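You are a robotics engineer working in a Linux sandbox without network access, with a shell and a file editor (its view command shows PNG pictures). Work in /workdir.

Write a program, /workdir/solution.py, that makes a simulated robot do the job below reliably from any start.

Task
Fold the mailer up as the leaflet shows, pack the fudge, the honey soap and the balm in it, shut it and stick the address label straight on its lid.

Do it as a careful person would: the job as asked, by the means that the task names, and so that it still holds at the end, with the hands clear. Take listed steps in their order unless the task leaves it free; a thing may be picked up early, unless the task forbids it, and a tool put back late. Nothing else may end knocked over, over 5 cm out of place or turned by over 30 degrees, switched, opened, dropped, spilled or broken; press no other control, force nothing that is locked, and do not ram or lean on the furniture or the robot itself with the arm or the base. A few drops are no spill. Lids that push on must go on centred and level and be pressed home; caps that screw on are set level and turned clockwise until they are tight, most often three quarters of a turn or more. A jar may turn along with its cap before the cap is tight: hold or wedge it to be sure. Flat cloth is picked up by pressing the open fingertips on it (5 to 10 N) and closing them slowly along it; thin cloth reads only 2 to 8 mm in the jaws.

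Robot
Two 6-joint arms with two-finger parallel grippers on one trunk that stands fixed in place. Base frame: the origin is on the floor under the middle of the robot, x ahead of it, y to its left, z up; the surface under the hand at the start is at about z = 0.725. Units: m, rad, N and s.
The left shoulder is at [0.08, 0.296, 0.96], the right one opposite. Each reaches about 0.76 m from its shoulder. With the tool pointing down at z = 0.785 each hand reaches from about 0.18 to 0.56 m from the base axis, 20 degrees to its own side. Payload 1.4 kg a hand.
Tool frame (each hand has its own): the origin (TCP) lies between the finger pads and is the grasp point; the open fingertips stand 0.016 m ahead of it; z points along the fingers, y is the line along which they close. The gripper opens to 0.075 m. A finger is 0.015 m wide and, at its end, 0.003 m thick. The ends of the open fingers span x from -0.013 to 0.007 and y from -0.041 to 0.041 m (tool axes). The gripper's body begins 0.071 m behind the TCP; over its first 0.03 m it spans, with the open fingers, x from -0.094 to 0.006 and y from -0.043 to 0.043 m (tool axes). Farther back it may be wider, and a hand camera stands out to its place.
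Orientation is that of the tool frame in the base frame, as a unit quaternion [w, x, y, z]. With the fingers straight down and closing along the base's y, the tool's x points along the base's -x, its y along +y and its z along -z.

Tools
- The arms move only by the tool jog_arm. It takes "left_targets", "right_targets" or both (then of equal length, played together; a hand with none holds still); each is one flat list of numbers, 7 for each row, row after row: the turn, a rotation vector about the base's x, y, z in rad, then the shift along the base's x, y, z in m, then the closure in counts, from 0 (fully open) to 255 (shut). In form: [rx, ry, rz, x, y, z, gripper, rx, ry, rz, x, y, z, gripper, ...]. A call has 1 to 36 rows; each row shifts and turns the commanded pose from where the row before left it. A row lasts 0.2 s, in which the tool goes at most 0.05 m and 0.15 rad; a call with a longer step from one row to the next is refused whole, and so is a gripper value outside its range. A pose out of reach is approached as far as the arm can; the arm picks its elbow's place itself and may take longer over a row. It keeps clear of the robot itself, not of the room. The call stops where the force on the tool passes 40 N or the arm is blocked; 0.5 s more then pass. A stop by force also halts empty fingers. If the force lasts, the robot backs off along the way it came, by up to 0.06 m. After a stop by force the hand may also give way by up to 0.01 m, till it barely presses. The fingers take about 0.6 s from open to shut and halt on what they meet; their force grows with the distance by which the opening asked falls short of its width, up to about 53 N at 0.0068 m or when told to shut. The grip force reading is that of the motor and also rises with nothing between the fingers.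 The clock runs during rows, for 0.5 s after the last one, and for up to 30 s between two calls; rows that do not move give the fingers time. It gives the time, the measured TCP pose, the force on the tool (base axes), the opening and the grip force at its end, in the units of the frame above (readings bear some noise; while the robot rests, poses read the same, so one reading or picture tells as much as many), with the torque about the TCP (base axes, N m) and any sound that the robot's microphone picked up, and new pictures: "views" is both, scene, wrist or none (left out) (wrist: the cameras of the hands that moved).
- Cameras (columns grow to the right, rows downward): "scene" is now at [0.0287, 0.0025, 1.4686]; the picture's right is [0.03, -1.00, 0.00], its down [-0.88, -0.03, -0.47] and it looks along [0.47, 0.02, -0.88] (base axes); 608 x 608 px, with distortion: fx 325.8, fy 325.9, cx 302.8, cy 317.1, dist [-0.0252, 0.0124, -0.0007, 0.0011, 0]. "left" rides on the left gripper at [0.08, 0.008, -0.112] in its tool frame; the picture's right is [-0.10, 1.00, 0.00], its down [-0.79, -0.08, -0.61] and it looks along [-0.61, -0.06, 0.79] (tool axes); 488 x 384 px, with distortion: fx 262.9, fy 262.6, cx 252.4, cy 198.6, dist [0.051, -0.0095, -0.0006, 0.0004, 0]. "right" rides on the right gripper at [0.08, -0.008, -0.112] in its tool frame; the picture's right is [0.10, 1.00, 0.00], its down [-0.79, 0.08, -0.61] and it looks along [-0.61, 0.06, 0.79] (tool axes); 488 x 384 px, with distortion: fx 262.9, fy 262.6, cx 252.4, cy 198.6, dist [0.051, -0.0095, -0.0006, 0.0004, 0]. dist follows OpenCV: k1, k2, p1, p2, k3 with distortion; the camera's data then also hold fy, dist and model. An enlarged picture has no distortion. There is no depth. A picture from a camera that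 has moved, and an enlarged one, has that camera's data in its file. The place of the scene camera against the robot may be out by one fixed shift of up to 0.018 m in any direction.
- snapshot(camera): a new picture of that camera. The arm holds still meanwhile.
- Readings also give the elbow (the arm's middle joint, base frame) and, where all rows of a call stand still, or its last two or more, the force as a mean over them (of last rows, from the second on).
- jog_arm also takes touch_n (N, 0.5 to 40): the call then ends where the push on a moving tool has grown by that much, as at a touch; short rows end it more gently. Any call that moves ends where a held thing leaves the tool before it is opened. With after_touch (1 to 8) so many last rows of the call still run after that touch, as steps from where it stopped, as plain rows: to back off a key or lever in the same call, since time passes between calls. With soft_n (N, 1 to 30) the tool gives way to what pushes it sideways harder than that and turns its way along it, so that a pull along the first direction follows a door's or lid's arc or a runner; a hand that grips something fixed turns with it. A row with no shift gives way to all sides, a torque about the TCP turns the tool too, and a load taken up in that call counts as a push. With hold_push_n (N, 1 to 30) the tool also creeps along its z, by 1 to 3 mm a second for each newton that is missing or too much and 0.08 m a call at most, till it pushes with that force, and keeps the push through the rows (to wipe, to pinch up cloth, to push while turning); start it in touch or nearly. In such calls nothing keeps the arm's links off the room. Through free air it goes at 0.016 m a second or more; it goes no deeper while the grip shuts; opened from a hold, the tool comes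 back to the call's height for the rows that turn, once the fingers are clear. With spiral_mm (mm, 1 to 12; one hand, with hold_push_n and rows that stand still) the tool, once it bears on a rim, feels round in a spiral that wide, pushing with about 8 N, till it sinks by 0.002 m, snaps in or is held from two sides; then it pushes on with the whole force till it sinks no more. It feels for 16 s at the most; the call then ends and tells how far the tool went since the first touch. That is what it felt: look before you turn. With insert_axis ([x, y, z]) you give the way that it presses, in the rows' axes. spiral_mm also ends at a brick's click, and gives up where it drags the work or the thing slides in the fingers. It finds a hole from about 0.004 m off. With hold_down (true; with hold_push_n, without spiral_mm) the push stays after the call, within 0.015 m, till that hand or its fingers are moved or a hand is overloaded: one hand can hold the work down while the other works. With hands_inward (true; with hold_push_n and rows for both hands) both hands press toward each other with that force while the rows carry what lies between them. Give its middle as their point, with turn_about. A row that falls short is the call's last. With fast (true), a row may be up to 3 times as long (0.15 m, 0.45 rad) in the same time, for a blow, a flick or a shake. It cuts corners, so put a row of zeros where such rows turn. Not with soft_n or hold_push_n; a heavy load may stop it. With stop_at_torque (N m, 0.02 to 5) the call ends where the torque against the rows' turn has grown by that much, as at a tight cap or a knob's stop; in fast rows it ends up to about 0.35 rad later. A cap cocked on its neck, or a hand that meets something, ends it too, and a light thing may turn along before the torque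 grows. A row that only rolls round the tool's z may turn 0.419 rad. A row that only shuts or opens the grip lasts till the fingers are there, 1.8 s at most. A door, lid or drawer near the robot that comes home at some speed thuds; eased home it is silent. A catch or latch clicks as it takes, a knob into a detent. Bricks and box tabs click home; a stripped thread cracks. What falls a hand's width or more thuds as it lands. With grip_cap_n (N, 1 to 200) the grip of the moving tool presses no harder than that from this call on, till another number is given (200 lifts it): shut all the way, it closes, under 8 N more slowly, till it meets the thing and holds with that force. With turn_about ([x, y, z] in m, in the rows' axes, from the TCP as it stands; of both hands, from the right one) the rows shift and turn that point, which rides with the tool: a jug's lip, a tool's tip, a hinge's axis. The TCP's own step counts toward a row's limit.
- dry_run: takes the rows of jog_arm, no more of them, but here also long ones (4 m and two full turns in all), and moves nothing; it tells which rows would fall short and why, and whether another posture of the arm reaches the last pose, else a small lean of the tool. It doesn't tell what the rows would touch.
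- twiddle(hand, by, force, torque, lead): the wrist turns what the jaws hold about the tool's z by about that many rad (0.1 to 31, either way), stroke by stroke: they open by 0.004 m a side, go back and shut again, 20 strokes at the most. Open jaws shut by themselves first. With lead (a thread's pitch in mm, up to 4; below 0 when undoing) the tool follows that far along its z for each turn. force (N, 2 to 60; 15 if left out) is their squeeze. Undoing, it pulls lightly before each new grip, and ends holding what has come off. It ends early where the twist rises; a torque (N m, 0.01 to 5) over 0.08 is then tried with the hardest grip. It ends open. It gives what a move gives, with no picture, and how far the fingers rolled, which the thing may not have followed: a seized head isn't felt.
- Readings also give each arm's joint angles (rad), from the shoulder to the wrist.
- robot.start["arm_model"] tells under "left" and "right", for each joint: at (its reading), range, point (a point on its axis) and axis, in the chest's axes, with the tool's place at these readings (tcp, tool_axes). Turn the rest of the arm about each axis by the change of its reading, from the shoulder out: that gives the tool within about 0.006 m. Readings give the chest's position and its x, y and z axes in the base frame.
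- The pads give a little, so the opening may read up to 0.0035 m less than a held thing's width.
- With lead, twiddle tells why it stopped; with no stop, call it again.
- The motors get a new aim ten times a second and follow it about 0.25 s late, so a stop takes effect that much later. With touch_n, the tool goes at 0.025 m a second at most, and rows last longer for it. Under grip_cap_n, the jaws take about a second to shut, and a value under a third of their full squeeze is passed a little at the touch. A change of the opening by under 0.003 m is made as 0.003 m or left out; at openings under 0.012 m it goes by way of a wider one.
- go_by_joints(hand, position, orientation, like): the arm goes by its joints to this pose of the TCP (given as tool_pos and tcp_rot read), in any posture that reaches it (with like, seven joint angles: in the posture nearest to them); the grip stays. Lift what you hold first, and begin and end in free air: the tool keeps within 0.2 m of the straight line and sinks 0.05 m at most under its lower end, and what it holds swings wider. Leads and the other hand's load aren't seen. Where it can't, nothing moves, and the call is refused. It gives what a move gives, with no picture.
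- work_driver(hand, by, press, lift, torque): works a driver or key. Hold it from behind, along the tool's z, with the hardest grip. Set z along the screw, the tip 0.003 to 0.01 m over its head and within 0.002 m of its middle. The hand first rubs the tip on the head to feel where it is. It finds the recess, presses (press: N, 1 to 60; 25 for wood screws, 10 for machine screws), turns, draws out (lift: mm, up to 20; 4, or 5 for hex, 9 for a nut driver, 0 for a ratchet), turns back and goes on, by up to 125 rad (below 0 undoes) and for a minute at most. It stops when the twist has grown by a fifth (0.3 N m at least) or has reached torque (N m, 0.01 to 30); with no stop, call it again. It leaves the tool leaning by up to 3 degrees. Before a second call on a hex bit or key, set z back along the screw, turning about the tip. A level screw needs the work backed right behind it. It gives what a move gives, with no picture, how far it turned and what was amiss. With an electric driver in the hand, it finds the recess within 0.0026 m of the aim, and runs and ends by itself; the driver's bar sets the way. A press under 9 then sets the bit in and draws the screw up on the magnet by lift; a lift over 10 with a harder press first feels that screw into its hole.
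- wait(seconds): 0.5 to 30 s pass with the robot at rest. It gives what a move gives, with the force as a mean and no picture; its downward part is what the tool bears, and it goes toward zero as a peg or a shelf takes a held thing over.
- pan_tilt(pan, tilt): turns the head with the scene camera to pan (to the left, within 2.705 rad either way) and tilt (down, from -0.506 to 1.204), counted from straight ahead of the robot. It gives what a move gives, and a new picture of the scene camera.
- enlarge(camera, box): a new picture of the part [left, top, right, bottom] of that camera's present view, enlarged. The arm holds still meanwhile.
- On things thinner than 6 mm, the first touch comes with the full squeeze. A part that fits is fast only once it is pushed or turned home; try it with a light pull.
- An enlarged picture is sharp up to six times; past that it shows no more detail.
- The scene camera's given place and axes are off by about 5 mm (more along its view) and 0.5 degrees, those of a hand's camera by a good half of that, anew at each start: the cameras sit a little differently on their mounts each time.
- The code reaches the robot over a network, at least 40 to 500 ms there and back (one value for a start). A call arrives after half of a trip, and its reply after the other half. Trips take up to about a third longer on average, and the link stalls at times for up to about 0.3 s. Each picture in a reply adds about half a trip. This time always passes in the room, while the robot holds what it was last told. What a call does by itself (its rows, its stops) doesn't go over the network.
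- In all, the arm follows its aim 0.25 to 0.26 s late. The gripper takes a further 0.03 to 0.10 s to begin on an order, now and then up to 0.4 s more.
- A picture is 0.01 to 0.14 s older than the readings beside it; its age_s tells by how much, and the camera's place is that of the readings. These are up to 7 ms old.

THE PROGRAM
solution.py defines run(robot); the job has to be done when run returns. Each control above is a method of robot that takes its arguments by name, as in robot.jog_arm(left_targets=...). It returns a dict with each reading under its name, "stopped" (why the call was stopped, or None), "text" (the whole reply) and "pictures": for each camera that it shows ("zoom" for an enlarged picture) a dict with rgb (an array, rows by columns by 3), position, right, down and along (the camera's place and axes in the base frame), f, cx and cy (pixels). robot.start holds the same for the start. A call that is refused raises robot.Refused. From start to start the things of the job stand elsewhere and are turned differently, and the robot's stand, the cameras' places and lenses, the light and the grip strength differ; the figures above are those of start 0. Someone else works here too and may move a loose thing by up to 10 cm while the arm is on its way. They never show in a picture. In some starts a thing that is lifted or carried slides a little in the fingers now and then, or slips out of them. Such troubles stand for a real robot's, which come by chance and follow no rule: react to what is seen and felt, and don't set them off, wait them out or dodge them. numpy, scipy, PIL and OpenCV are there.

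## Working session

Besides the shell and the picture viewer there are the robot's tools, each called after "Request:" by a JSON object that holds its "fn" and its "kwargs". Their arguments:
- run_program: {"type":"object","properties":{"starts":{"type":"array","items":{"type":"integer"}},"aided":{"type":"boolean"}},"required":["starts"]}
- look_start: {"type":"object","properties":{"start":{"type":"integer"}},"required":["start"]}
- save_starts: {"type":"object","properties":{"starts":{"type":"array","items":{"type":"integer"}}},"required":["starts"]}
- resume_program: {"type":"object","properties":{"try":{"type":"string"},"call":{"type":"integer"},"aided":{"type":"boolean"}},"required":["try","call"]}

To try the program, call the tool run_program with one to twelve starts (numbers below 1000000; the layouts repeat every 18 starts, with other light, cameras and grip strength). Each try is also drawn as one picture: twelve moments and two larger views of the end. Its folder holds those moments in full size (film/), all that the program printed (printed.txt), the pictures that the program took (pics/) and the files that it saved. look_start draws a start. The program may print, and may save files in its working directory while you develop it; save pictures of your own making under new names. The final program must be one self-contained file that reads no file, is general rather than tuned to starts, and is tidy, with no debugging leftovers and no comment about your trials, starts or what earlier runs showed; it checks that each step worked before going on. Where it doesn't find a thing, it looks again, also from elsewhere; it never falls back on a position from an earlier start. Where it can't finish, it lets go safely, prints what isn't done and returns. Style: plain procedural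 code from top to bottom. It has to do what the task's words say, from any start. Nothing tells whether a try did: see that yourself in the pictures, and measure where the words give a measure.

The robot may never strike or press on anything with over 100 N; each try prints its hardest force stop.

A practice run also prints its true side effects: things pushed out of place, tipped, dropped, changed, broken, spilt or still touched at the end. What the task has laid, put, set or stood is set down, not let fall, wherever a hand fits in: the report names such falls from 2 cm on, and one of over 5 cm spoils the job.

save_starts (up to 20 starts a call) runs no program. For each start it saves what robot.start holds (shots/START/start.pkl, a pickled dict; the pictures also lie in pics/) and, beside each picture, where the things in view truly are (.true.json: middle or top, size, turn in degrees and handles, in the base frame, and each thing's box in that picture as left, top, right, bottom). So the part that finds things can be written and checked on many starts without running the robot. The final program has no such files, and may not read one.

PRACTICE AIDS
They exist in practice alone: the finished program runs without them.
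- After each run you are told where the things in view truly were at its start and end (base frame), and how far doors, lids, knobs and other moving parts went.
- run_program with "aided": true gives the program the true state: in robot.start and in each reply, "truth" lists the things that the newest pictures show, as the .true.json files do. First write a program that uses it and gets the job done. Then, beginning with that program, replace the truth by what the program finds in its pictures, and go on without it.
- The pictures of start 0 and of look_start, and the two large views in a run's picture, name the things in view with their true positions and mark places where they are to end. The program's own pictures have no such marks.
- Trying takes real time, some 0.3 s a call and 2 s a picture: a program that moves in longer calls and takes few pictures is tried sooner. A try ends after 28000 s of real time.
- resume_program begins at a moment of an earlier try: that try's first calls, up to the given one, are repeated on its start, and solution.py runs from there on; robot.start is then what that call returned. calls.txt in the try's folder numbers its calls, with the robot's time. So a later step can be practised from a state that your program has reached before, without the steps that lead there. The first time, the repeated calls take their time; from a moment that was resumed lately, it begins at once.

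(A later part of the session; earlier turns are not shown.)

View /workdir/pics/m.png

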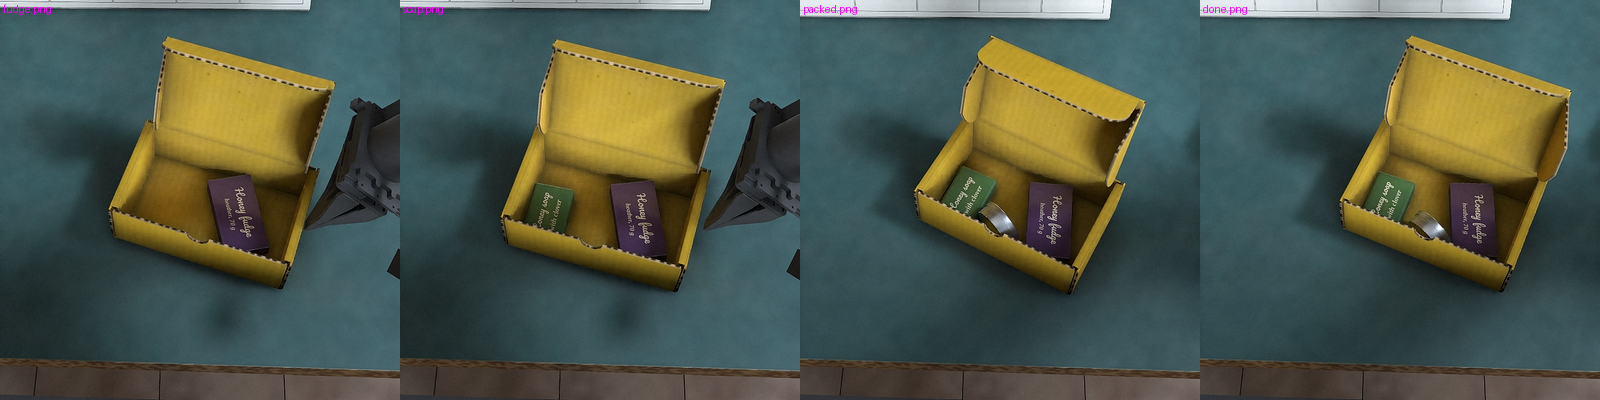

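```bash
cd /workdir; ls; ls src dev | head -100; wc -l src/*
```

```text
dev
pics
runs
shots
solution.py
src
start0
dev:
build.py
cal1.pkl
cal1.py
cal2.py
cal3.py
devtools.py
e1.py
e2.py
genposes.py
geo1.py
keep_ears.py
keep_front.py
kin.py
layouts.py
lib0.py
m.py
o1.py
o2.py
o20.py
o21.py
o22.py
o23.py
o24.py
o25.py
o26.py
o3.py
o4.py
o5.py
o6.py
o7.py
o8.py
o9.py
off.py
old_60_fold.py
p.sh
poses.py
probe_rows.pkl
q.sh
rect.py
vis0.py
x0.py
x1.py
x10.py
x11.py
x11b.py
x11c.py
x11d.py
x11e.py
x11f.py
x12.py
x13.py
x2.py
x3.py
x4.py
x5.py
x6.py
x7.py
x8.py
x9.py
y1.py
y2.py
y3.py
y4.py
y5.py
y6.py
z1.py

src:
10_base.py
20_arm.py
30_cam.py
35_model.py
40_blank.py
45_track.py
50_start.py
60_handling.py
70_fold.py
75_lid.py
78_pack.py
80_shut.py
90_label.py
  120 src/10_base.py
  213 src/20_arm.py
   70 src/30_cam.py
   40 src/35_model.py
  114 src/40_blank.py
   74 src/45_track.py
   55 src/50_start.py
  152 src/60_handling.py
  236 src/70_fold.py
   72 src/75_lid.py
   41 src/78_pack.py
   49 src/80_shut.py
   45 src/90_label.py
 1281 total
```

```bash
cd /workdir; cat src/10_base.py src/20_arm.py
```

```text
"""Fold a roll-end mailer, pack it, shut it and label it.

Poses are 4x4 matrices. Lengths are in millimetres and angles in degrees, except at the robot's interface.
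The mailer's frame lies under the middle of its floor: u towards the lid, v to the left, w up.
"""
import re

import cv2
import numpy as np
from scipy.ndimage import map_coordinates

SIDES = ("left", "right")
SIGN = {"left": 1, "right": -1}
OTHER = {"left": "right", "right": "left"}
TABLE = 725.0
TIP = 16.0
OPEN = 75.0
JOINTS = [0, 1, 3, 4, 5, 6]
STIFFNESS = np.array([500, 500, 350, 18, 13, 11.0])
X, Y, Z = np.eye(3)
S = {}


class Failed(Exception):
    """A step did not work and cannot be made good."""


# ---------------------------------------------------------------- geometry

def vec(*a):
    return np.array(a, float)


def unit(v):
    v = np.asarray(v, float)
    return v / np.linalg.norm(v, axis=-1, keepdims=True)


def rodrigues(w):
    return cv2.Rodrigues(np.asarray(w, float))[0]


def rotvec(R):
    w = 0.5 * vec(R[2, 1] - R[1, 2], R[0, 2] - R[2, 0], R[1, 0] - R[0, 1])
    s, c = np.linalg.norm(w), 0.5 * (R[0, 0] + R[1, 1] + R[2, 2] - 1)
    if s < 1e-6:
        return w if c > 0 else cv2.Rodrigues(np.ascontiguousarray(R[:3, :3]))[0].ravel()
    return w * np.arctan2(s, c) / s


def pose(R=None, p=(0, 0, 0)):
    T = np.eye(4)
    if R is not None:
        T[:3, :3] = R[:3, :3]
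    T[:3, 3] = p
    return T


def shift(*p):
    return pose(None, p if len(p) == 3 else p[0])


def turn(axis, degrees, about=(0, 0, 0)):
    R = rodrigues(unit(axis) * np.radians(degrees))
    return pose(R, about - R @ np.asarray(about, float))


def twist(x):
    return pose(rodrigues(x[:3]), x[3:6])


def inv(T):
    return pose(T[:3, :3].T, -T[:3, :3].T @ T[:3, 3])


def apply(T, points):
    return np.asarray(points, float) @ T[:3, :3].T + T[:3, 3]


def squared_up(R):
    u, _, vt = np.linalg.svd(np.asarray(R, float))
    return u @ vt


def blend(A, B, s):
    R = rodrigues(s * rotvec(B[:3, :3] @ A[:3, :3].T)) @ A[:3, :3]
    return pose(R, A[:3, 3] + s * (B[:3, 3] - A[:3, 3]))


def gap(A, B):
    """Distance (mm) and angle (degrees) between two poses."""
    return np.linalg.norm(A[:3, 3] - B[:3, 3]), np.degrees(np.linalg.norm(rotvec(A[:3, :3] @ B[:3, :3].T)))


def heading(T):
    return np.degrees(np.arctan2(T[1, 0], T[0, 0]))


def wrap(degrees, period=360.0):
    return (degrees + period / 2) % period - period / 2


def hand(p, yaw=0.0, pitch=0.0, roll=0.0):
    """Pose of the fingertips at p. With no angles they point down and the hand's camera is on the -x side.

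    yaw turns the hand about the vertical, pitch swings the tips away from the camera's side,
    roll swings them to the hand's left.
    """
    down = pose(np.diag([-1.0, 1.0, -1.0]))
    return shift(p) @ turn(Z, yaw) @ turn(Y, -pitch) @ turn(X, roll) @ down


def gauss_newton(residuals, x, steps, rounds=6):
    """Least squares with numeric derivatives; returns the solution and its normal matrix."""
    x = np.array(x, float)
    for _ in range(rounds):
        r = residuals(x)
        J = np.stack([(residuals(x + d) - r) / s for d, s in zip(np.diag(steps), steps)], 1)
        x -= np.linalg.solve(J.T @ J, J.T @ r)
    return x, J.T @ J


# ---------------------------------------------------------------- arms

def read_arm(start, side):
    """Kinematic model of an arm. Its tool point is the middle of the fingertips."""
    m = start["arm_model"][side]
    chest = 1e3 * np.array(start["chest position"])
    tcp = pose(squared_up(np.array(m["tool_axes"]).T), 1e3 * np.array(m["tcp"]) + chest)
    arm = {"at": np.array(m["at"])[JOINTS], "range": np.array(m["range"])[JOINTS],
           "point": 1e3 * np.array(m["point"])[JOINTS] + chest, "axis": unit(np.array(m["axis"])[JOINTS]),
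           "tip": tcp @ shift(0, 0, TIP), "error": np.zeros(18), "views": [], "width": OPEN, "lost": False}
    arm["eye"] = inv(arm["tip"]) @ given_camera(start["pictures"][side])
    arm["aim"] = np.array(start[side + "_joint angles"])[JOINTS]
    arm["sent"] = read_tcp(start, side)
    return arm


def read_tcp(reply, side):
    w, *v = reply[side + "_tcp_rot"]
    n = np.linalg.norm(v)
    return pose(rodrigues(np.array(v) / n * 2 * np.arctan2(n, w)), 1e3 * np.array(reply[side + "_tool_pos"]))


def chain(arm, q):
    """Fingertip pose, joint points and joint axes of the nominal arm."""
    R, t, points, axes = np.eye(3), np.zeros(3), [], []
    for point, axis, angle in zip(arm["point"], arm["axis"], q - arm["at"]):
        points.append(R @ point + t)
        axes.append(R @ axis)
        R = R @ rodrigues(axis * angle)
        t = points[-1] - R @ point
    return pose(R, t) @ arm["tip"], np.array(points), np.array(axes)


def mount(arm, error):
    return shift(arm["point"][0]) @ twist(error[6:12]) @ shift(-arm["point"][0])


def true_tip(arm, q, error=None):
    error = arm["error"] if error is None else error
    return mount(arm, error) @ chain(arm, q + error[:6])[0]


def true_eye(arm, q, error=None):
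    error = arm["error"] if error is None else error
    return true_tip(arm, q, error) @ arm["eye"] @ twist(error[12:])


def solve(arm, T, q=None):
    """Joint readings that truly bring the fingertips to T, and how far (mm) they fall short."""
    offset = arm["error"][:6]
    goal = inv(mount(arm, arm["error"])) @ T
    q = np.array(arm["aim"] if q is None else q)
    low, high = arm["range"].T + [[0.02], [-0.02]]
    for _ in range(40):
        now, points, axes = chain(arm, q + offset)
        e = np.r_[goal[:3, 3] - now[:3, 3], 150 * rotvec(goal[:3, :3] @ now[:3, :3].T)]
        if np.linalg.norm(e) < 0.02:
            break
        J = np.vstack([np.cross(axes, now[:3, 3] - points).T, 150 * axes.T])
        step = J.T @ np.linalg.solve(J @ J.T + 25 * np.eye(6), e)
        q = np.clip(q + step * min(1, 0.4 / np.abs(step).max()), low, high)
    return q, np.linalg.norm(e)


def joints(side):
    return np.array(S["reply"][side + "_joint angles"])[JOINTS]


def tip(side):
    """Where the fingertips truly are."""
    return true_tip(S[side], joints(side))


def aim(side):
    """Where the fingertips were last told to be."""
    return true_tip(S[side], S[side]["aim"])


def opening(side):
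    return 1e3 * S["reply"][side + "_gripper_width"]


def force(side):
    return np.array(S["reply"][side + "_contact_force"])


HAND = np.array([(86, 0, -135, 20), (-2, 45, -84, 10), (-2, -45, -84, 10), (-92, 45, -84, 10), (-92, -45, -84, 10), (-47, 45, -84, 10),
                 (-47, -45, -84, 10), (-44, 0, -125, 31), (-44, 0, -180, 31), (-82, 0, -110, 15)], float)


def bulk(side, q):
    """Middles and radii of balls that fill the hand above its fingers and the wrist; the first is the camera."""
    T, points, axes = chain(S[side], q)
    wrist = apply(T, (-44, 0, -183)) - 45 * axes[4]
    return np.vstack([apply(T, HAND[:, :3]), wrist, (wrist + points[3]) / 2, points[3]]), np.r_[HAND[:, 3], 40, 38, 40]


def leeway(side, T):
    """How comfortably a pose is reached: the least of the degrees left in the joints and the millimetres to trunk and table."""
    q = posture(side, T)
    if q is None:
        return -100.0
    low, high = S[side]["range"].T
    p, r = bulk(side, q)
    trunk = np.hypot(np.maximum(p[:, 0] - 151, 0), np.maximum(np.abs(p[:, 2] - 827) - 20, 0)) - r - np.r_[26, [12] * 9, 0, 0, 0]
    return min(np.degrees(np.minimum(q - low, high - q)).min(), trunk.min(), (p[:, 2] - r).min() - TABLE - 5)


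def posture(side, T):
    """Joint readings for a pose, in the arm's usual posture; None where it is out of reach."""
    q, short = solve(S[side], T, S[side]["at"])
    return q if short < 0.5 else None


def waypoints(side, path, speed):
    """Cuts a path into rows of (joint readings, opening).

    Its items are poses (reached in a straight line), joint readings, openings, or pairs of a place and an opening.
    """
    arm = S[side]
    T, width, q, rows = aim(side), arm["width"], arm["aim"], []
    for item in path:
        place, goal_width = item if isinstance(item, tuple) else (T, item) if np.isscalar(item) else (item, width)
        by_joints, start = place.ndim == 1, q
        goal = true_tip(arm, place) if by_joints else place
        far, angle = gap(T, goal)
        if by_joints:
            passed = [true_tip(arm, start + s * (place - start)) for s in np.linspace(0, 1, 9)]
            far, angle = 8 * np.max([gap(A, B) for A, B in zip(passed, passed[1:])], 0)
        count = max(1, int(np.ceil(max(far / (0.2 * speed), angle / min(8.0, 0.2 * speed), abs(goal_width - width) / 25) - 1e-3)))
        for s in np.arange(1, count + 1) / count:
            q, short = (start + s * (place - start), 0) if by_joints else solve(arm, blend(T, goal, s), q)
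            if short > 8:
                raise Failed(f"the {side} hand cannot reach {np.round(goal[:3, 3])}")
            rows.append((q, width + (goal_width - width) * s))
        T, width = goal, goal_width
    return rows


def move(paths, speed=150.0, settle=0, views=None, **options):
    """Plays a path for one hand or both ({side: path}); the shorter one is stretched to end with the other."""
    plans = {side: waypoints(side, path, speed) for side, path in paths.items()}
    count = max(len(rows) for rows in plans.values())
    for side, rows in plans.items():
        knots = np.array([np.r_[S[side]["aim"], S[side]["width"]]] + [np.r_[q, width] for q, width in rows])
        at = np.r_[np.arange(1, count + 1) * len(rows) / count, [len(rows)] * settle]
        plans[side] = np.stack([np.interp(at, np.arange(len(knots)), column) for column in knots.T], 1)
    total = count + settle
    size = int(np.ceil(total / np.ceil(total / 36)))
    for first in range(0, total, size):
        call, sent = dict(options), {}
        for side, rows in plans.items():
            call[side + "_targets"], sent[side] = targets(side, rows[first:first + size])
        if views and first + size >= total:
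            call["views"] = views
        S["reply"] = S["robot"].jog_arm(**call)
        if S["reply"]["stopped"] or any("out of reach" in key for key in S["reply"]):
            for side in SIDES:
                if side in plans or S["reply"]["stopped"]:
                    take_stock(side, sent.get(side))
            break
    return S["reply"]


def targets(side, rows):
    """The robot's relative rows for these joint readings and openings, and the commanded poses they pass."""
    arm, flat = S[side], []
    sent = [arm["sent"]]
    for row in rows:
        T = chain(arm, row[:6])[0] @ shift(0, 0, -TIP)
        w, d = rotvec(T[:3, :3] @ arm["sent"][:3, :3].T), (T[:3, 3] - arm["sent"][:3, 3]) / 1e3
        w, d = w * min(1, 0.149 / (np.linalg.norm(w) + 1e-9)), d * min(1, 0.0498 / (np.linalg.norm(d) + 1e-9))
        arm["sent"] = pose(rodrigues(w) @ arm["sent"][:3, :3], arm["sent"][:3, 3] + 1e3 * d)
        arm["aim"], arm["width"] = row[:6], row[6]
        flat += [*map(float, w), *map(float, d), float(np.clip(255 * (1 - row[6] / OPEN), 0, 255))]
        sent.append(arm["sent"])
    return flat, sent


def take_stock(side, sent):
    """After a stop the robot's command lies on the last row's line, as far along as the hand got, or at the hand."""
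    arm, why = S[side], S["reply"]["stopped"] or ""
    T = chain(arm, joints(side))[0] @ shift(0, 0, -TIP)
    row = re.search(r"row (\d+)", why)
    if sent and row and "row's line" in why:
        A, B = sent[int(row[1]) - 1:][:2]
        d = B[:3, 3] - A[:3, 3]
        T = blend(A, B, (T[:3, 3] - A[:3, 3]) @ d / (d @ d) if d @ d > 0.01 else 0)
    arm["sent"], arm["lost"] = T, True
    arm["aim"] = solve(dict(arm, error=np.zeros(18)), T @ shift(0, 0, TIP), joints(side))[0]


def go(side, *path, **options):
    return move({side: path}, **options)


def travel(goals, width=None):
    """Goes through free air by the joints ({side: pose}). After a stop, the robot is told the goal outright as well."""
    postures = {side: posture(side, goal) for side, goal in goals.items()}
    for side, q in postures.items():
        if q is None:
            raise Failed(f"the {side} hand cannot reach {np.round(goals[side][:3, 3])}")
    move({side: [(q, S[side]["width"] if width is None else width)] for side, q in postures.items()}, speed=220, settle=1)
    for side, q in postures.items():
        if S[side]["lost"]:
            T = chain(S[side], q)[0] @ shift(0, 0, -TIP)
            w = rotvec(T)
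            half = np.linalg.norm(w) / 2
            S["reply"] = S["robot"].go_by_joints(hand=side, position=(T[:3, 3] / 1e3).tolist(), like=np.insert(q, 2, 0.0).tolist(),
                                                 orientation=np.r_[np.cos(half), np.sin(half) * unit(w)].tolist())
            S[side].update(aim=q, sent=T, lost=False)
```

```bash
cd /workdir; cat src/30_cam.py src/35_model.py src/40_blank.py src/45_track.py src/50_start.py
```

```text
# ---------------------------------------------------------------- cameras

def given_camera(picture):
    axes = np.stack([picture["right"], picture["down"], picture["along"]], 1)
    return pose(squared_up(axes), 1e3 * np.array(picture["position"]))


def view_of(picture, camera):
    """A picture with its lens, the best known pose of its camera and a measure of yellowness."""
    rgb = picture["rgb"][..., :3].astype(np.float32)
    view = {"rgb": rgb, "camera": camera, "f": vec(picture["f"], picture.get("fy") or picture["f"]),
            "centre": vec(picture["cx"], picture["cy"]), "dist": picture.get("dist"),
            "yellow": (np.minimum(rgb[..., 0], rgb[..., 1]) - rgb[..., 2]) / (rgb.sum(-1) + 20)}
    if camera == "scene":
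        view["pose"] = S["scene"] @ given_camera(picture)
    else:
        view["joints"] = joints(camera)
        view["pose"] = true_eye(S[camera], view["joints"])
    return view


def snapshot(camera):
    return view_of(S["robot"].snapshot(camera=camera)["pictures"][camera], camera)


def close_up(points, margin=10.0):
    """An enlarged scene picture that holds these points."""
    spots = project(S["overview"], points)
    middle, half = (spots.max(0) + spots.min(0)) / 2, max(51, (spots.max(0) - spots.min(0)).max() / 2 + margin)
    size = S["overview"]["rgb"].shape[0]
    half = min(half, size / 2 - 1)
    middle = np.clip(middle, half, size - 1 - half)
    box = [int(v) for v in (*(middle - half), *(middle + half))]
    return view_of(S["robot"].enlarge(camera="scene", box=box)["pictures"]["zoom"], "scene")


def project(view, points, camera_pose=None):
    c = apply(inv(view["pose"] if camera_pose is None else camera_pose), points)
    depth = np.maximum(c[..., 2], 1.0)
    x, y = c[..., 0] / depth, c[..., 1] / depth
    if view["dist"] is not None:
        k1, k2, p1, p2, k3 = view["dist"]
        r2 = np.minimum(x * x + y * y, 3.0)
        k = 1 + r2 * (k1 + r2 * (k2 + r2 * k3))
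        x, y = x * k + 2 * p1 * x * y + p2 * (r2 + 2 * x * x), y * k + p1 * (r2 + 2 * y * y) + 2 * p2 * x * y
    return np.stack([x, y], -1) * view["f"] + view["centre"]


def sample(image, spots, order=1):
    return map_coordinates(image, [spots[..., 1], spots[..., 0]], order=order, mode="constant")


def from_above(view, image, frame, xs, ys):
    """The image as it lies on the x-y plane of a frame: rows go with xs, columns with ys."""
    x, y = np.meshgrid(xs, ys, indexing="ij")
    spots = project(view, apply(frame, np.stack([x, y, 0 * x], -1))).astype(np.float32)
    return cv2.remap(image, spots[..., 0], spots[..., 1], cv2.INTER_LINEAR)


def unhidden(view):
    """1 where the picture shows the room, 0 at its rim and behind the shut fingers of its own hand."""
    mask = np.zeros(view["rgb"].shape[:2], np.uint8)
    mask[3:-3, 3:-3] = 1
    if view["camera"] != "scene":
        own = [(235, 148), (210, 200), (165, 250), (160, 275), (90, 285), (90, 384), (445, 384), (445, 285),
               (345, 270), (335, 240), (290, 195), (270, 148)]
        cv2.fillPoly(mask, [np.array(own)], 0)
    return mask


# ---------------------------------------------------------------- the mailer's panels and creases

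CARD = 3.0
HALF_PANELS = {  # parent, crease's axis, a point on it, outline of the left half or left panel on the flat blank
    "floor": (None, Y, (0, 0), [(-56.5, 0), (-56.5, 93.4), (56.5, 93.4), (56.5, 0)]),
    "front": ("floor", Y, (-56.5, 0), [(-108.2, 0), (-111.3, 7.4), (-118.7, 10.5), (-118.7, 90.3), (-56.5, 90.3), (-56.5, 0)]),
    "back": ("floor", -Y, (56.5, 0), [(56.5, 0), (56.5, 90.3), (119.06, 90.3), (119.06, 0)]),
    "lid": ("back", -Y, (119.06, 0), [(119.06, 0), (119.06, 83.6), (228.6, 83.6), (228.6, 0)]),
    "tuck": ("lid", -Y, (228.6, 0), [(228.6, 0), (228.6, 77.6), (266, 77.6), (275, 75.2), (282.8, 68), (286, 60), (286, 0)]),
    "front ear": ("front", X, (0, 89.85), [(-116.9, 89.85), (-115, 117.8), (-101.8, 142.3), (-63.6, 142.3), (-59.8, 138.6), (-59.8, 89.85)]),
    "back ear": ("back", X, (0, 89.85), [(59.8, 89.85), (59.8, 138.6), (63.6, 142.3), (101.8, 142.3), (115, 117.8), (116.9, 89.85)]),
    "wing": ("lid", X, (0, 82.1), [(122, 82.1), (126.6, 99.2), (133.8, 109.6), (143.9, 119), (156, 127.8), (169.2, 136.3),
                                   (203.8, 136.3), (223.2, 82.1)]),
    "outer": ("floor", X, (0, 93.4), [(-57.9, 93.4), (-57.9, 156.3), (57.9, 156.3), (57.9, 93.4)]),
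    "top": ("outer", X, (0, 156.3), [(-53.8, 156.3), (-53.8, 163.1), (53.8, 163.1), (53.8, 156.3)]),
    "inner": ("top", X, (0, 163.1), [(-53.6, 163.1), (-50.9, 224), (50.9, 224), (53.6, 163.1)]),
}


def build_panels():
    panels = {}
    for name, (parent, axis, (u, v), half) in HALF_PANELS.items():
        half = np.array(half, float)
        if v == 0:
            panels[name] = (parent, axis, vec(u, 0, CARD / 2), np.vstack([half, half[-2:0:-1] * [1, -1]]))
        for side in SIDES if v else ():
            above = parent if parent in panels else f"{side} {parent}"
            panels[f"{side} {name}"] = (above, SIGN[side] * axis, vec(0, SIGN[side] * v, CARD / 2), (half * [1, SIGN[side]])[::SIGN[side]])
    return panels


PANELS = build_panels()


def panel_pose(name, angles):
    """Carries points of a panel from the flat blank to their place in the mailer's frame."""
    parent, axis, point, _ = PANELS[name]
    return np.eye(4) if parent is None else panel_pose(parent, angles) @ turn(axis, angles.get(name, 0.0), point)


# ---------------------------------------------------------------- the flat blank, and calibration against it

RIM = [  # free edges of the left half, clockwise as seen from above
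    [(-118.7, 10.5), (-118.7, 90.3)],
    [(-116.9, 90.3), (-115.0, 117.8), (-101.8, 142.3), (-63.6, 142.3), (-59.8, 138.6)],
    [(-57.9, 145), (-57.9, 157)],
    [(-53.8, 158), (-50.9, 224.0), (-42, 224.0)], [(-18, 224.0), (18, 224.0)], [(42, 224.0), (50.9, 224.0), (53.8, 158)],
    [(57.9, 157), (57.9, 145)],
    [(59.8, 138.6), (63.6, 142.3), (101.8, 142.3), (115.3, 117.8), (116.8, 95)],
    [(126.6, 99.2), (133.8, 109.6), (143.9, 119), (156, 127.8), (169.2, 136.3), (203.8, 136.3), (222.7, 83.6)],
    [(231, 77.6), (266, 77.6), (275, 75.2), (282.8, 68), (286, 60), (286, 0)],
]
SLOTS = [[(u, 84.6), (u + 24, 84.6), (u + 24, 89.4), (u, 89.4), (u, 84.6)] for u in (-42, 18)]


def edge_points(lines, spacing=3.0):
    """Points along the edges of both halves of the blank's top face, with their outward normals."""
    points, normals = [], []
    for line in lines:
        for a, b in zip(np.array(line[:-1], float), np.array(line[1:], float)):
            count = max(1, int(np.linalg.norm(b - a) / spacing))
            du, dv = unit(b - a)
            for u, v in a + np.outer((np.arange(count) + 0.5) / count, b - a):
                points += [(u, v, CARD), (u, -v, CARD)]
                normals += [(-dv, du, 0), (-dv, -du, 0)]
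    return np.array(points), np.array(normals)


def find_edges(view, points, normals, tangents, reach, camera_pose=None):
    """Looks across each model edge for the step from card to background.

    Gives the spots found, the edges' normals in the picture and which of them were found.
    """
    spots = project(view, points, camera_pose)
    along = unit(project(view, points + tangents, camera_pose) - spots + 1e-9)
    across = np.stack([-along[:, 1], along[:, 0]], 1)
    across *= np.sign(((project(view, points + normals, camera_pose) - spots) * across).sum(1))[:, None]
    s = np.arange(-reach - 2, reach + 2.01, 0.5)
    lines = spots[:, None] + across[:, None] * s[None, :, None]
    warmth = sample(view["rgb"][..., 0] - view["rgb"][..., 2], lines)
    yellow, free = sample(view["yellow"], lines), sample(unhidden(view), lines, 0)
    step, s = warmth[:, 2:-6] - warmth[:, 6:-2], s[4:-4]
    valid = step * (yellow[:, :-8] > 0.15) * (yellow[:, 8:] < 0.1) * free[:, :-8] * free[:, 8:]
    best = (np.minimum(valid, 60) * np.exp(-0.5 * (s / reach) ** 2) if reach > 6 else valid).argmax(1)
    each, inner = np.arange(len(best)), np.clip(best, 1, len(s) - 2)
    a, b, c = (step[each, inner + k] for k in (-1, 0, 1))
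    offset = s[inner] + 0.5 * np.clip(0.5 * (a - c) / np.minimum(a - 2 * b + c, -1e-3), -1, 1)
    return spots + across * offset[:, None], across, (valid[each, best] > 15) & (best == inner)


def locate_camera(view, blank, reaches=(40, 30, 20, 12, 8, 5, 3, 3)):
    """The camera's pose from the outline of the flat blank, with its weight matrix; None if it does not fit."""
    points, normals = edge_points(RIM + SLOTS)
    points, normals = apply(blank, points), normals @ blank[:3, :3].T
    tangents, T = np.cross(normals, Z), view["pose"]
    for reach in reaches:
        spots, across, found = find_edges(view, points, normals, tangents, reach, T)
        if found.sum() < 60:
            return None
        stiff = vec(55, 55, 55, 0.3, 0.3, 0.3) * reach if reach > 6 else np.full(6, 1e-3)
        for _ in range(3):
            def miss(x):
                return ((project(view, points[found], T @ twist(x)) - spots[found]) * across[found]).sum(1)
            r = miss(np.zeros(6))
            weight = 1 / np.sqrt(1 + (r / max(0.5, (reach - 2) / 4)) ** 2)
            x, H = gauss_newton(lambda x: np.r_[weight * miss(x), stiff * x], np.zeros(6), [1e-5] * 3 + [1e-2] * 3, 1)
            T = T @ twist(x)
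    return (T, H) if np.mean(np.abs(r) < 1.0) > 0.75 else None


def blank_mask(us, vs):
    half = np.array([p for line in RIM for p in line])
    outline = np.vstack([half, half[::-1] * [1, -1]])
    mask = np.zeros((len(us), len(vs)), np.float32)
    cells = np.stack([(outline[:, 1] - vs[0]) / (vs[1] - vs[0]), (outline[:, 0] - us[0]) / (us[1] - us[0])], 1)
    cv2.fillPoly(mask, [np.round(cells * 16).astype(np.int32)], 1.0, shift=4)
    return mask


def search_blank(view):
    """The flat blank's pose on the table, by trying its shape in every direction; None if it is not in sight."""
    us, vs = np.arange(-150, 316, 4.0), np.arange(-256, 257, 4.0)
    shape = 2 * blank_mask(us, vs) - 1
    card = (view["yellow"] > 0.17).astype(np.float32)
    xs = np.arange(-600, 601, 4.0)
    best = (0.0, None)
    for angle in range(-90, 91, 3):
        frame = shift(400, 0, TABLE) @ turn(Z, angle)
        score = cv2.matchTemplate(from_above(view, card, frame @ shift(0, 0, CARD), xs, xs), shape, cv2.TM_CCORR)
        i, j = np.unravel_index(score.argmax(), score.shape)
        if score[i, j] > best[0]:
            best = (score[i, j], frame @ shift(xs[i] - us[0], xs[j] - vs[0], 0))
    return best[1] if best[0] > 0.6 * (shape > 0).sum() else None


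def fit_arm(side):
    """Joint offsets, mount error and camera error that explain the hand camera's views of the blank."""
    arm = S[side]
    spread = np.r_[[0.04] * 6, [0.012] * 3, 25, 25, 6, [0.005] * 3, [2.5] * 3]
    slack = np.diag([0.002] * 3 + [0.6] * 3) ** 2
    weights = [np.linalg.inv(np.linalg.cholesky(2 * np.linalg.inv(H) + slack)) for _, _, H in arm["views"]]

    def misses(error):
        deltas = [inv(T) @ true_eye(arm, q, error) for q, T, _ in arm["views"]]
        return np.array([W @ np.r_[rotvec(D), D[:3, 3]] for W, D in zip(weights, deltas)])

    trust = np.ones((len(weights), 1))
    for _ in range(3):
        arm["error"], _ = gauss_newton(lambda e: np.r_[(trust * misses(e)).ravel(), e / spread], arm["error"], spread * 1e-3, 2)
        sizes = np.linalg.norm(misses(arm["error"]), axis=1, keepdims=True)
        trust = 1 / np.sqrt(1 + (sizes / 5) ** 2)
    return sizes.ravel()


# ---------------------------------------------------------------- following the mailer as it is folded

def rim_samples(outline, spacing=5.0):
    """Points along a panel's outline on both faces, with the outline's direction at each."""
    points, tangents = [], []
    for a, b in zip(outline, np.roll(outline, -1, 0)):
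        count = int(np.linalg.norm(b - a) / spacing)
        for k in range(count):
            points += [(*(a + (b - a) * (k + 0.5) / count), w) for w in (0.0, CARD)]
            tangents += [(*unit(b - a), 0.0)] * 2
    return np.array(points), np.array(tangents)


RIMS = {name: rim_samples(panel[3]) for name, panel in PANELS.items()}


def corners(name, box, angles):
    outline = PANELS[name][3]
    return apply(box @ panel_pose(name, angles), [(*p, w) for w in (0.0, CARD) for p in outline])


def silhouette(view, box, angles):
    mask = np.zeros(view["yellow"].shape, np.uint8)
    for name in PANELS:
        hull = cv2.convexHull(np.clip(project(view, corners(name, box, angles)), -4000, 4000).astype(np.float32))
        cv2.fillConvexPoly(mask, np.round(hull * 16).astype(np.int32), 1, shift=4)
    return mask


def placed_rims(box, angles):
    poses = {name: box @ panel_pose(name, angles) for name in PANELS}
    points = np.vstack([apply(poses[name], RIMS[name][0]) for name in PANELS])
    tangents = np.vstack([RIMS[name][1] @ poses[name][:3, :3].T for name in PANELS])
    middles = np.vstack([[apply(poses[name], RIMS[name][0].mean(0))] * len(RIMS[name][0]) for name in PANELS])
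    return points, tangents, unit(points - middles)


def fit_mailer(view, box, angles, loose, reaches=(30, 20, 12, 8, 5, 3, 3)):
    """The pose, and the crease angles named in loose (with their spreads), that match the card's silhouette.

    Also gives the share of the silhouette that was found where it should be.
    """
    names = list(loose)
    spread = np.r_[20, 20, 8, [loose[name] for name in names]]

    def state(x):
        return box @ shift(x[0], x[1], 0) @ turn(Z, x[2]), {**angles, **{n: angles.get(n, 0.0) + d for n, d in zip(names, x[3:])}}

    x = np.zeros(len(spread))
    for reach in reaches:
        points, tangents, outward = placed_rims(*state(x))
        spots, across, found = find_edges(view, points, outward, tangents, reach)
        model = project(view, points)
        rim = (sample(silhouette(view, *state(x)), model + 2.0 * across, 0) == 0) & (sample(unhidden(view), model, 0) == 1)
        found &= rim

        def miss(x):
            return ((project(view, placed_rims(*state(x))[0][found]) - spots[found]) * across[found]).sum(1)

        for _ in range(2):
            scale = max(0.7, (reach - 2) / 4)
            weight = 0.4 / scale / np.sqrt(1 + (miss(x) / scale) ** 2)
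            x, _ = gauss_newton(lambda x: np.r_[weight * miss(x), x / spread], x, np.full(len(x), 0.01), 1)
    return (*state(x), (np.abs(miss(x)) < 1.5).sum() / max(1, rim.sum()))


def look_at_mailer(**loose):
    """Updates the mailer's pose and creases from the scene camera."""
    view = close_up(np.vstack([corners(name, S["box"], S["angles"]) for name in PANELS]), 12)
    spreads = {name: 8.0 for name, angle in S["angles"].items() if angle and name not in S["firm"]}
    S["box"], S["angles"], share = fit_mailer(view, S["box"], S["angles"], {**spreads, **loose})
    return share


def park_pose(side):
    return hand((300, SIGN[side] * 480, 980), yaw=SIGN[side] * 20)


def park(*sides):
    travel({side: park_pose(side) for side in sides})


def begin(robot):
    S.clear()
    S.update(robot=robot, reply=robot.start, scene=np.eye(4), firm=set())
    for side in SIDES:
        S[side] = read_arm(robot.start, side)
    move({side: [(park_pose(side), 0.0)] for side in SIDES}, speed=220)
    S["overview"] = snapshot("scene")
    blank = search_blank(S["overview"])
    if blank is None:
        raise Failed("the flat mailer was not found")
    view = close_up(apply(blank, edge_points(RIM)[0]), 15)
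    T, H = locate_camera(view, blank, (20, 12, 8, 5, 3, 3))
    S["scene"] = T @ inv(view["pose"])
    S["overview"]["pose"] = T
    S["box"], S["angles"] = blank, {}


def calibration_poses(side):
    arm, sign = S[side], SIGN[side]
    wanted = [(0, 0, 0), (-60, 0, 0), (-110, 0, 0), (-90, 0, 35), (-40, -30, 0), (0, 0, -45), (0, 30, 0),
              (0, 0, 40), (50, 0, -35), (70, 0, 0), (40, -25, 0), (0, 15, -20)]
    poses, q = [], arm["aim"]
    for yaw, pitch, roll in wanted:
        for far in (260, 300, 220, 340):
            T = hand((0, 0, 0), sign * yaw, pitch, sign * roll)
            eye = T @ arm["eye"]
            look = eye[:3, :3] @ unit((0, -0.25, 1))
            T = shift(apply(S["box"], (20, sign * 30, 0)) - far * look - eye[:3, 3]) @ T
            if T[2, 3] > TABLE + 100 and solve(arm, T, arm["at"])[1] < 0.1:
                poses.append(T)
                break
    return poses


def calibrate(side):
    arm = S[side]
    for T in calibration_poses(side):
        reply = go(side, T, speed=220, settle=1, views="wrist")
        view = view_of(reply["pictures"][side], side)
        found = locate_camera(view, S["box"])
        if found:
            arm["views"].append((view["joints"], *found))
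            sizes = fit_arm(side)
    print(side, len(arm["views"]), np.round(sizes, 1), np.round(np.degrees(arm["error"][:9]), 2), np.round(arm["error"][9:12], 1), np.round(arm["error"][15:], 1))  #D
    park(side)
```

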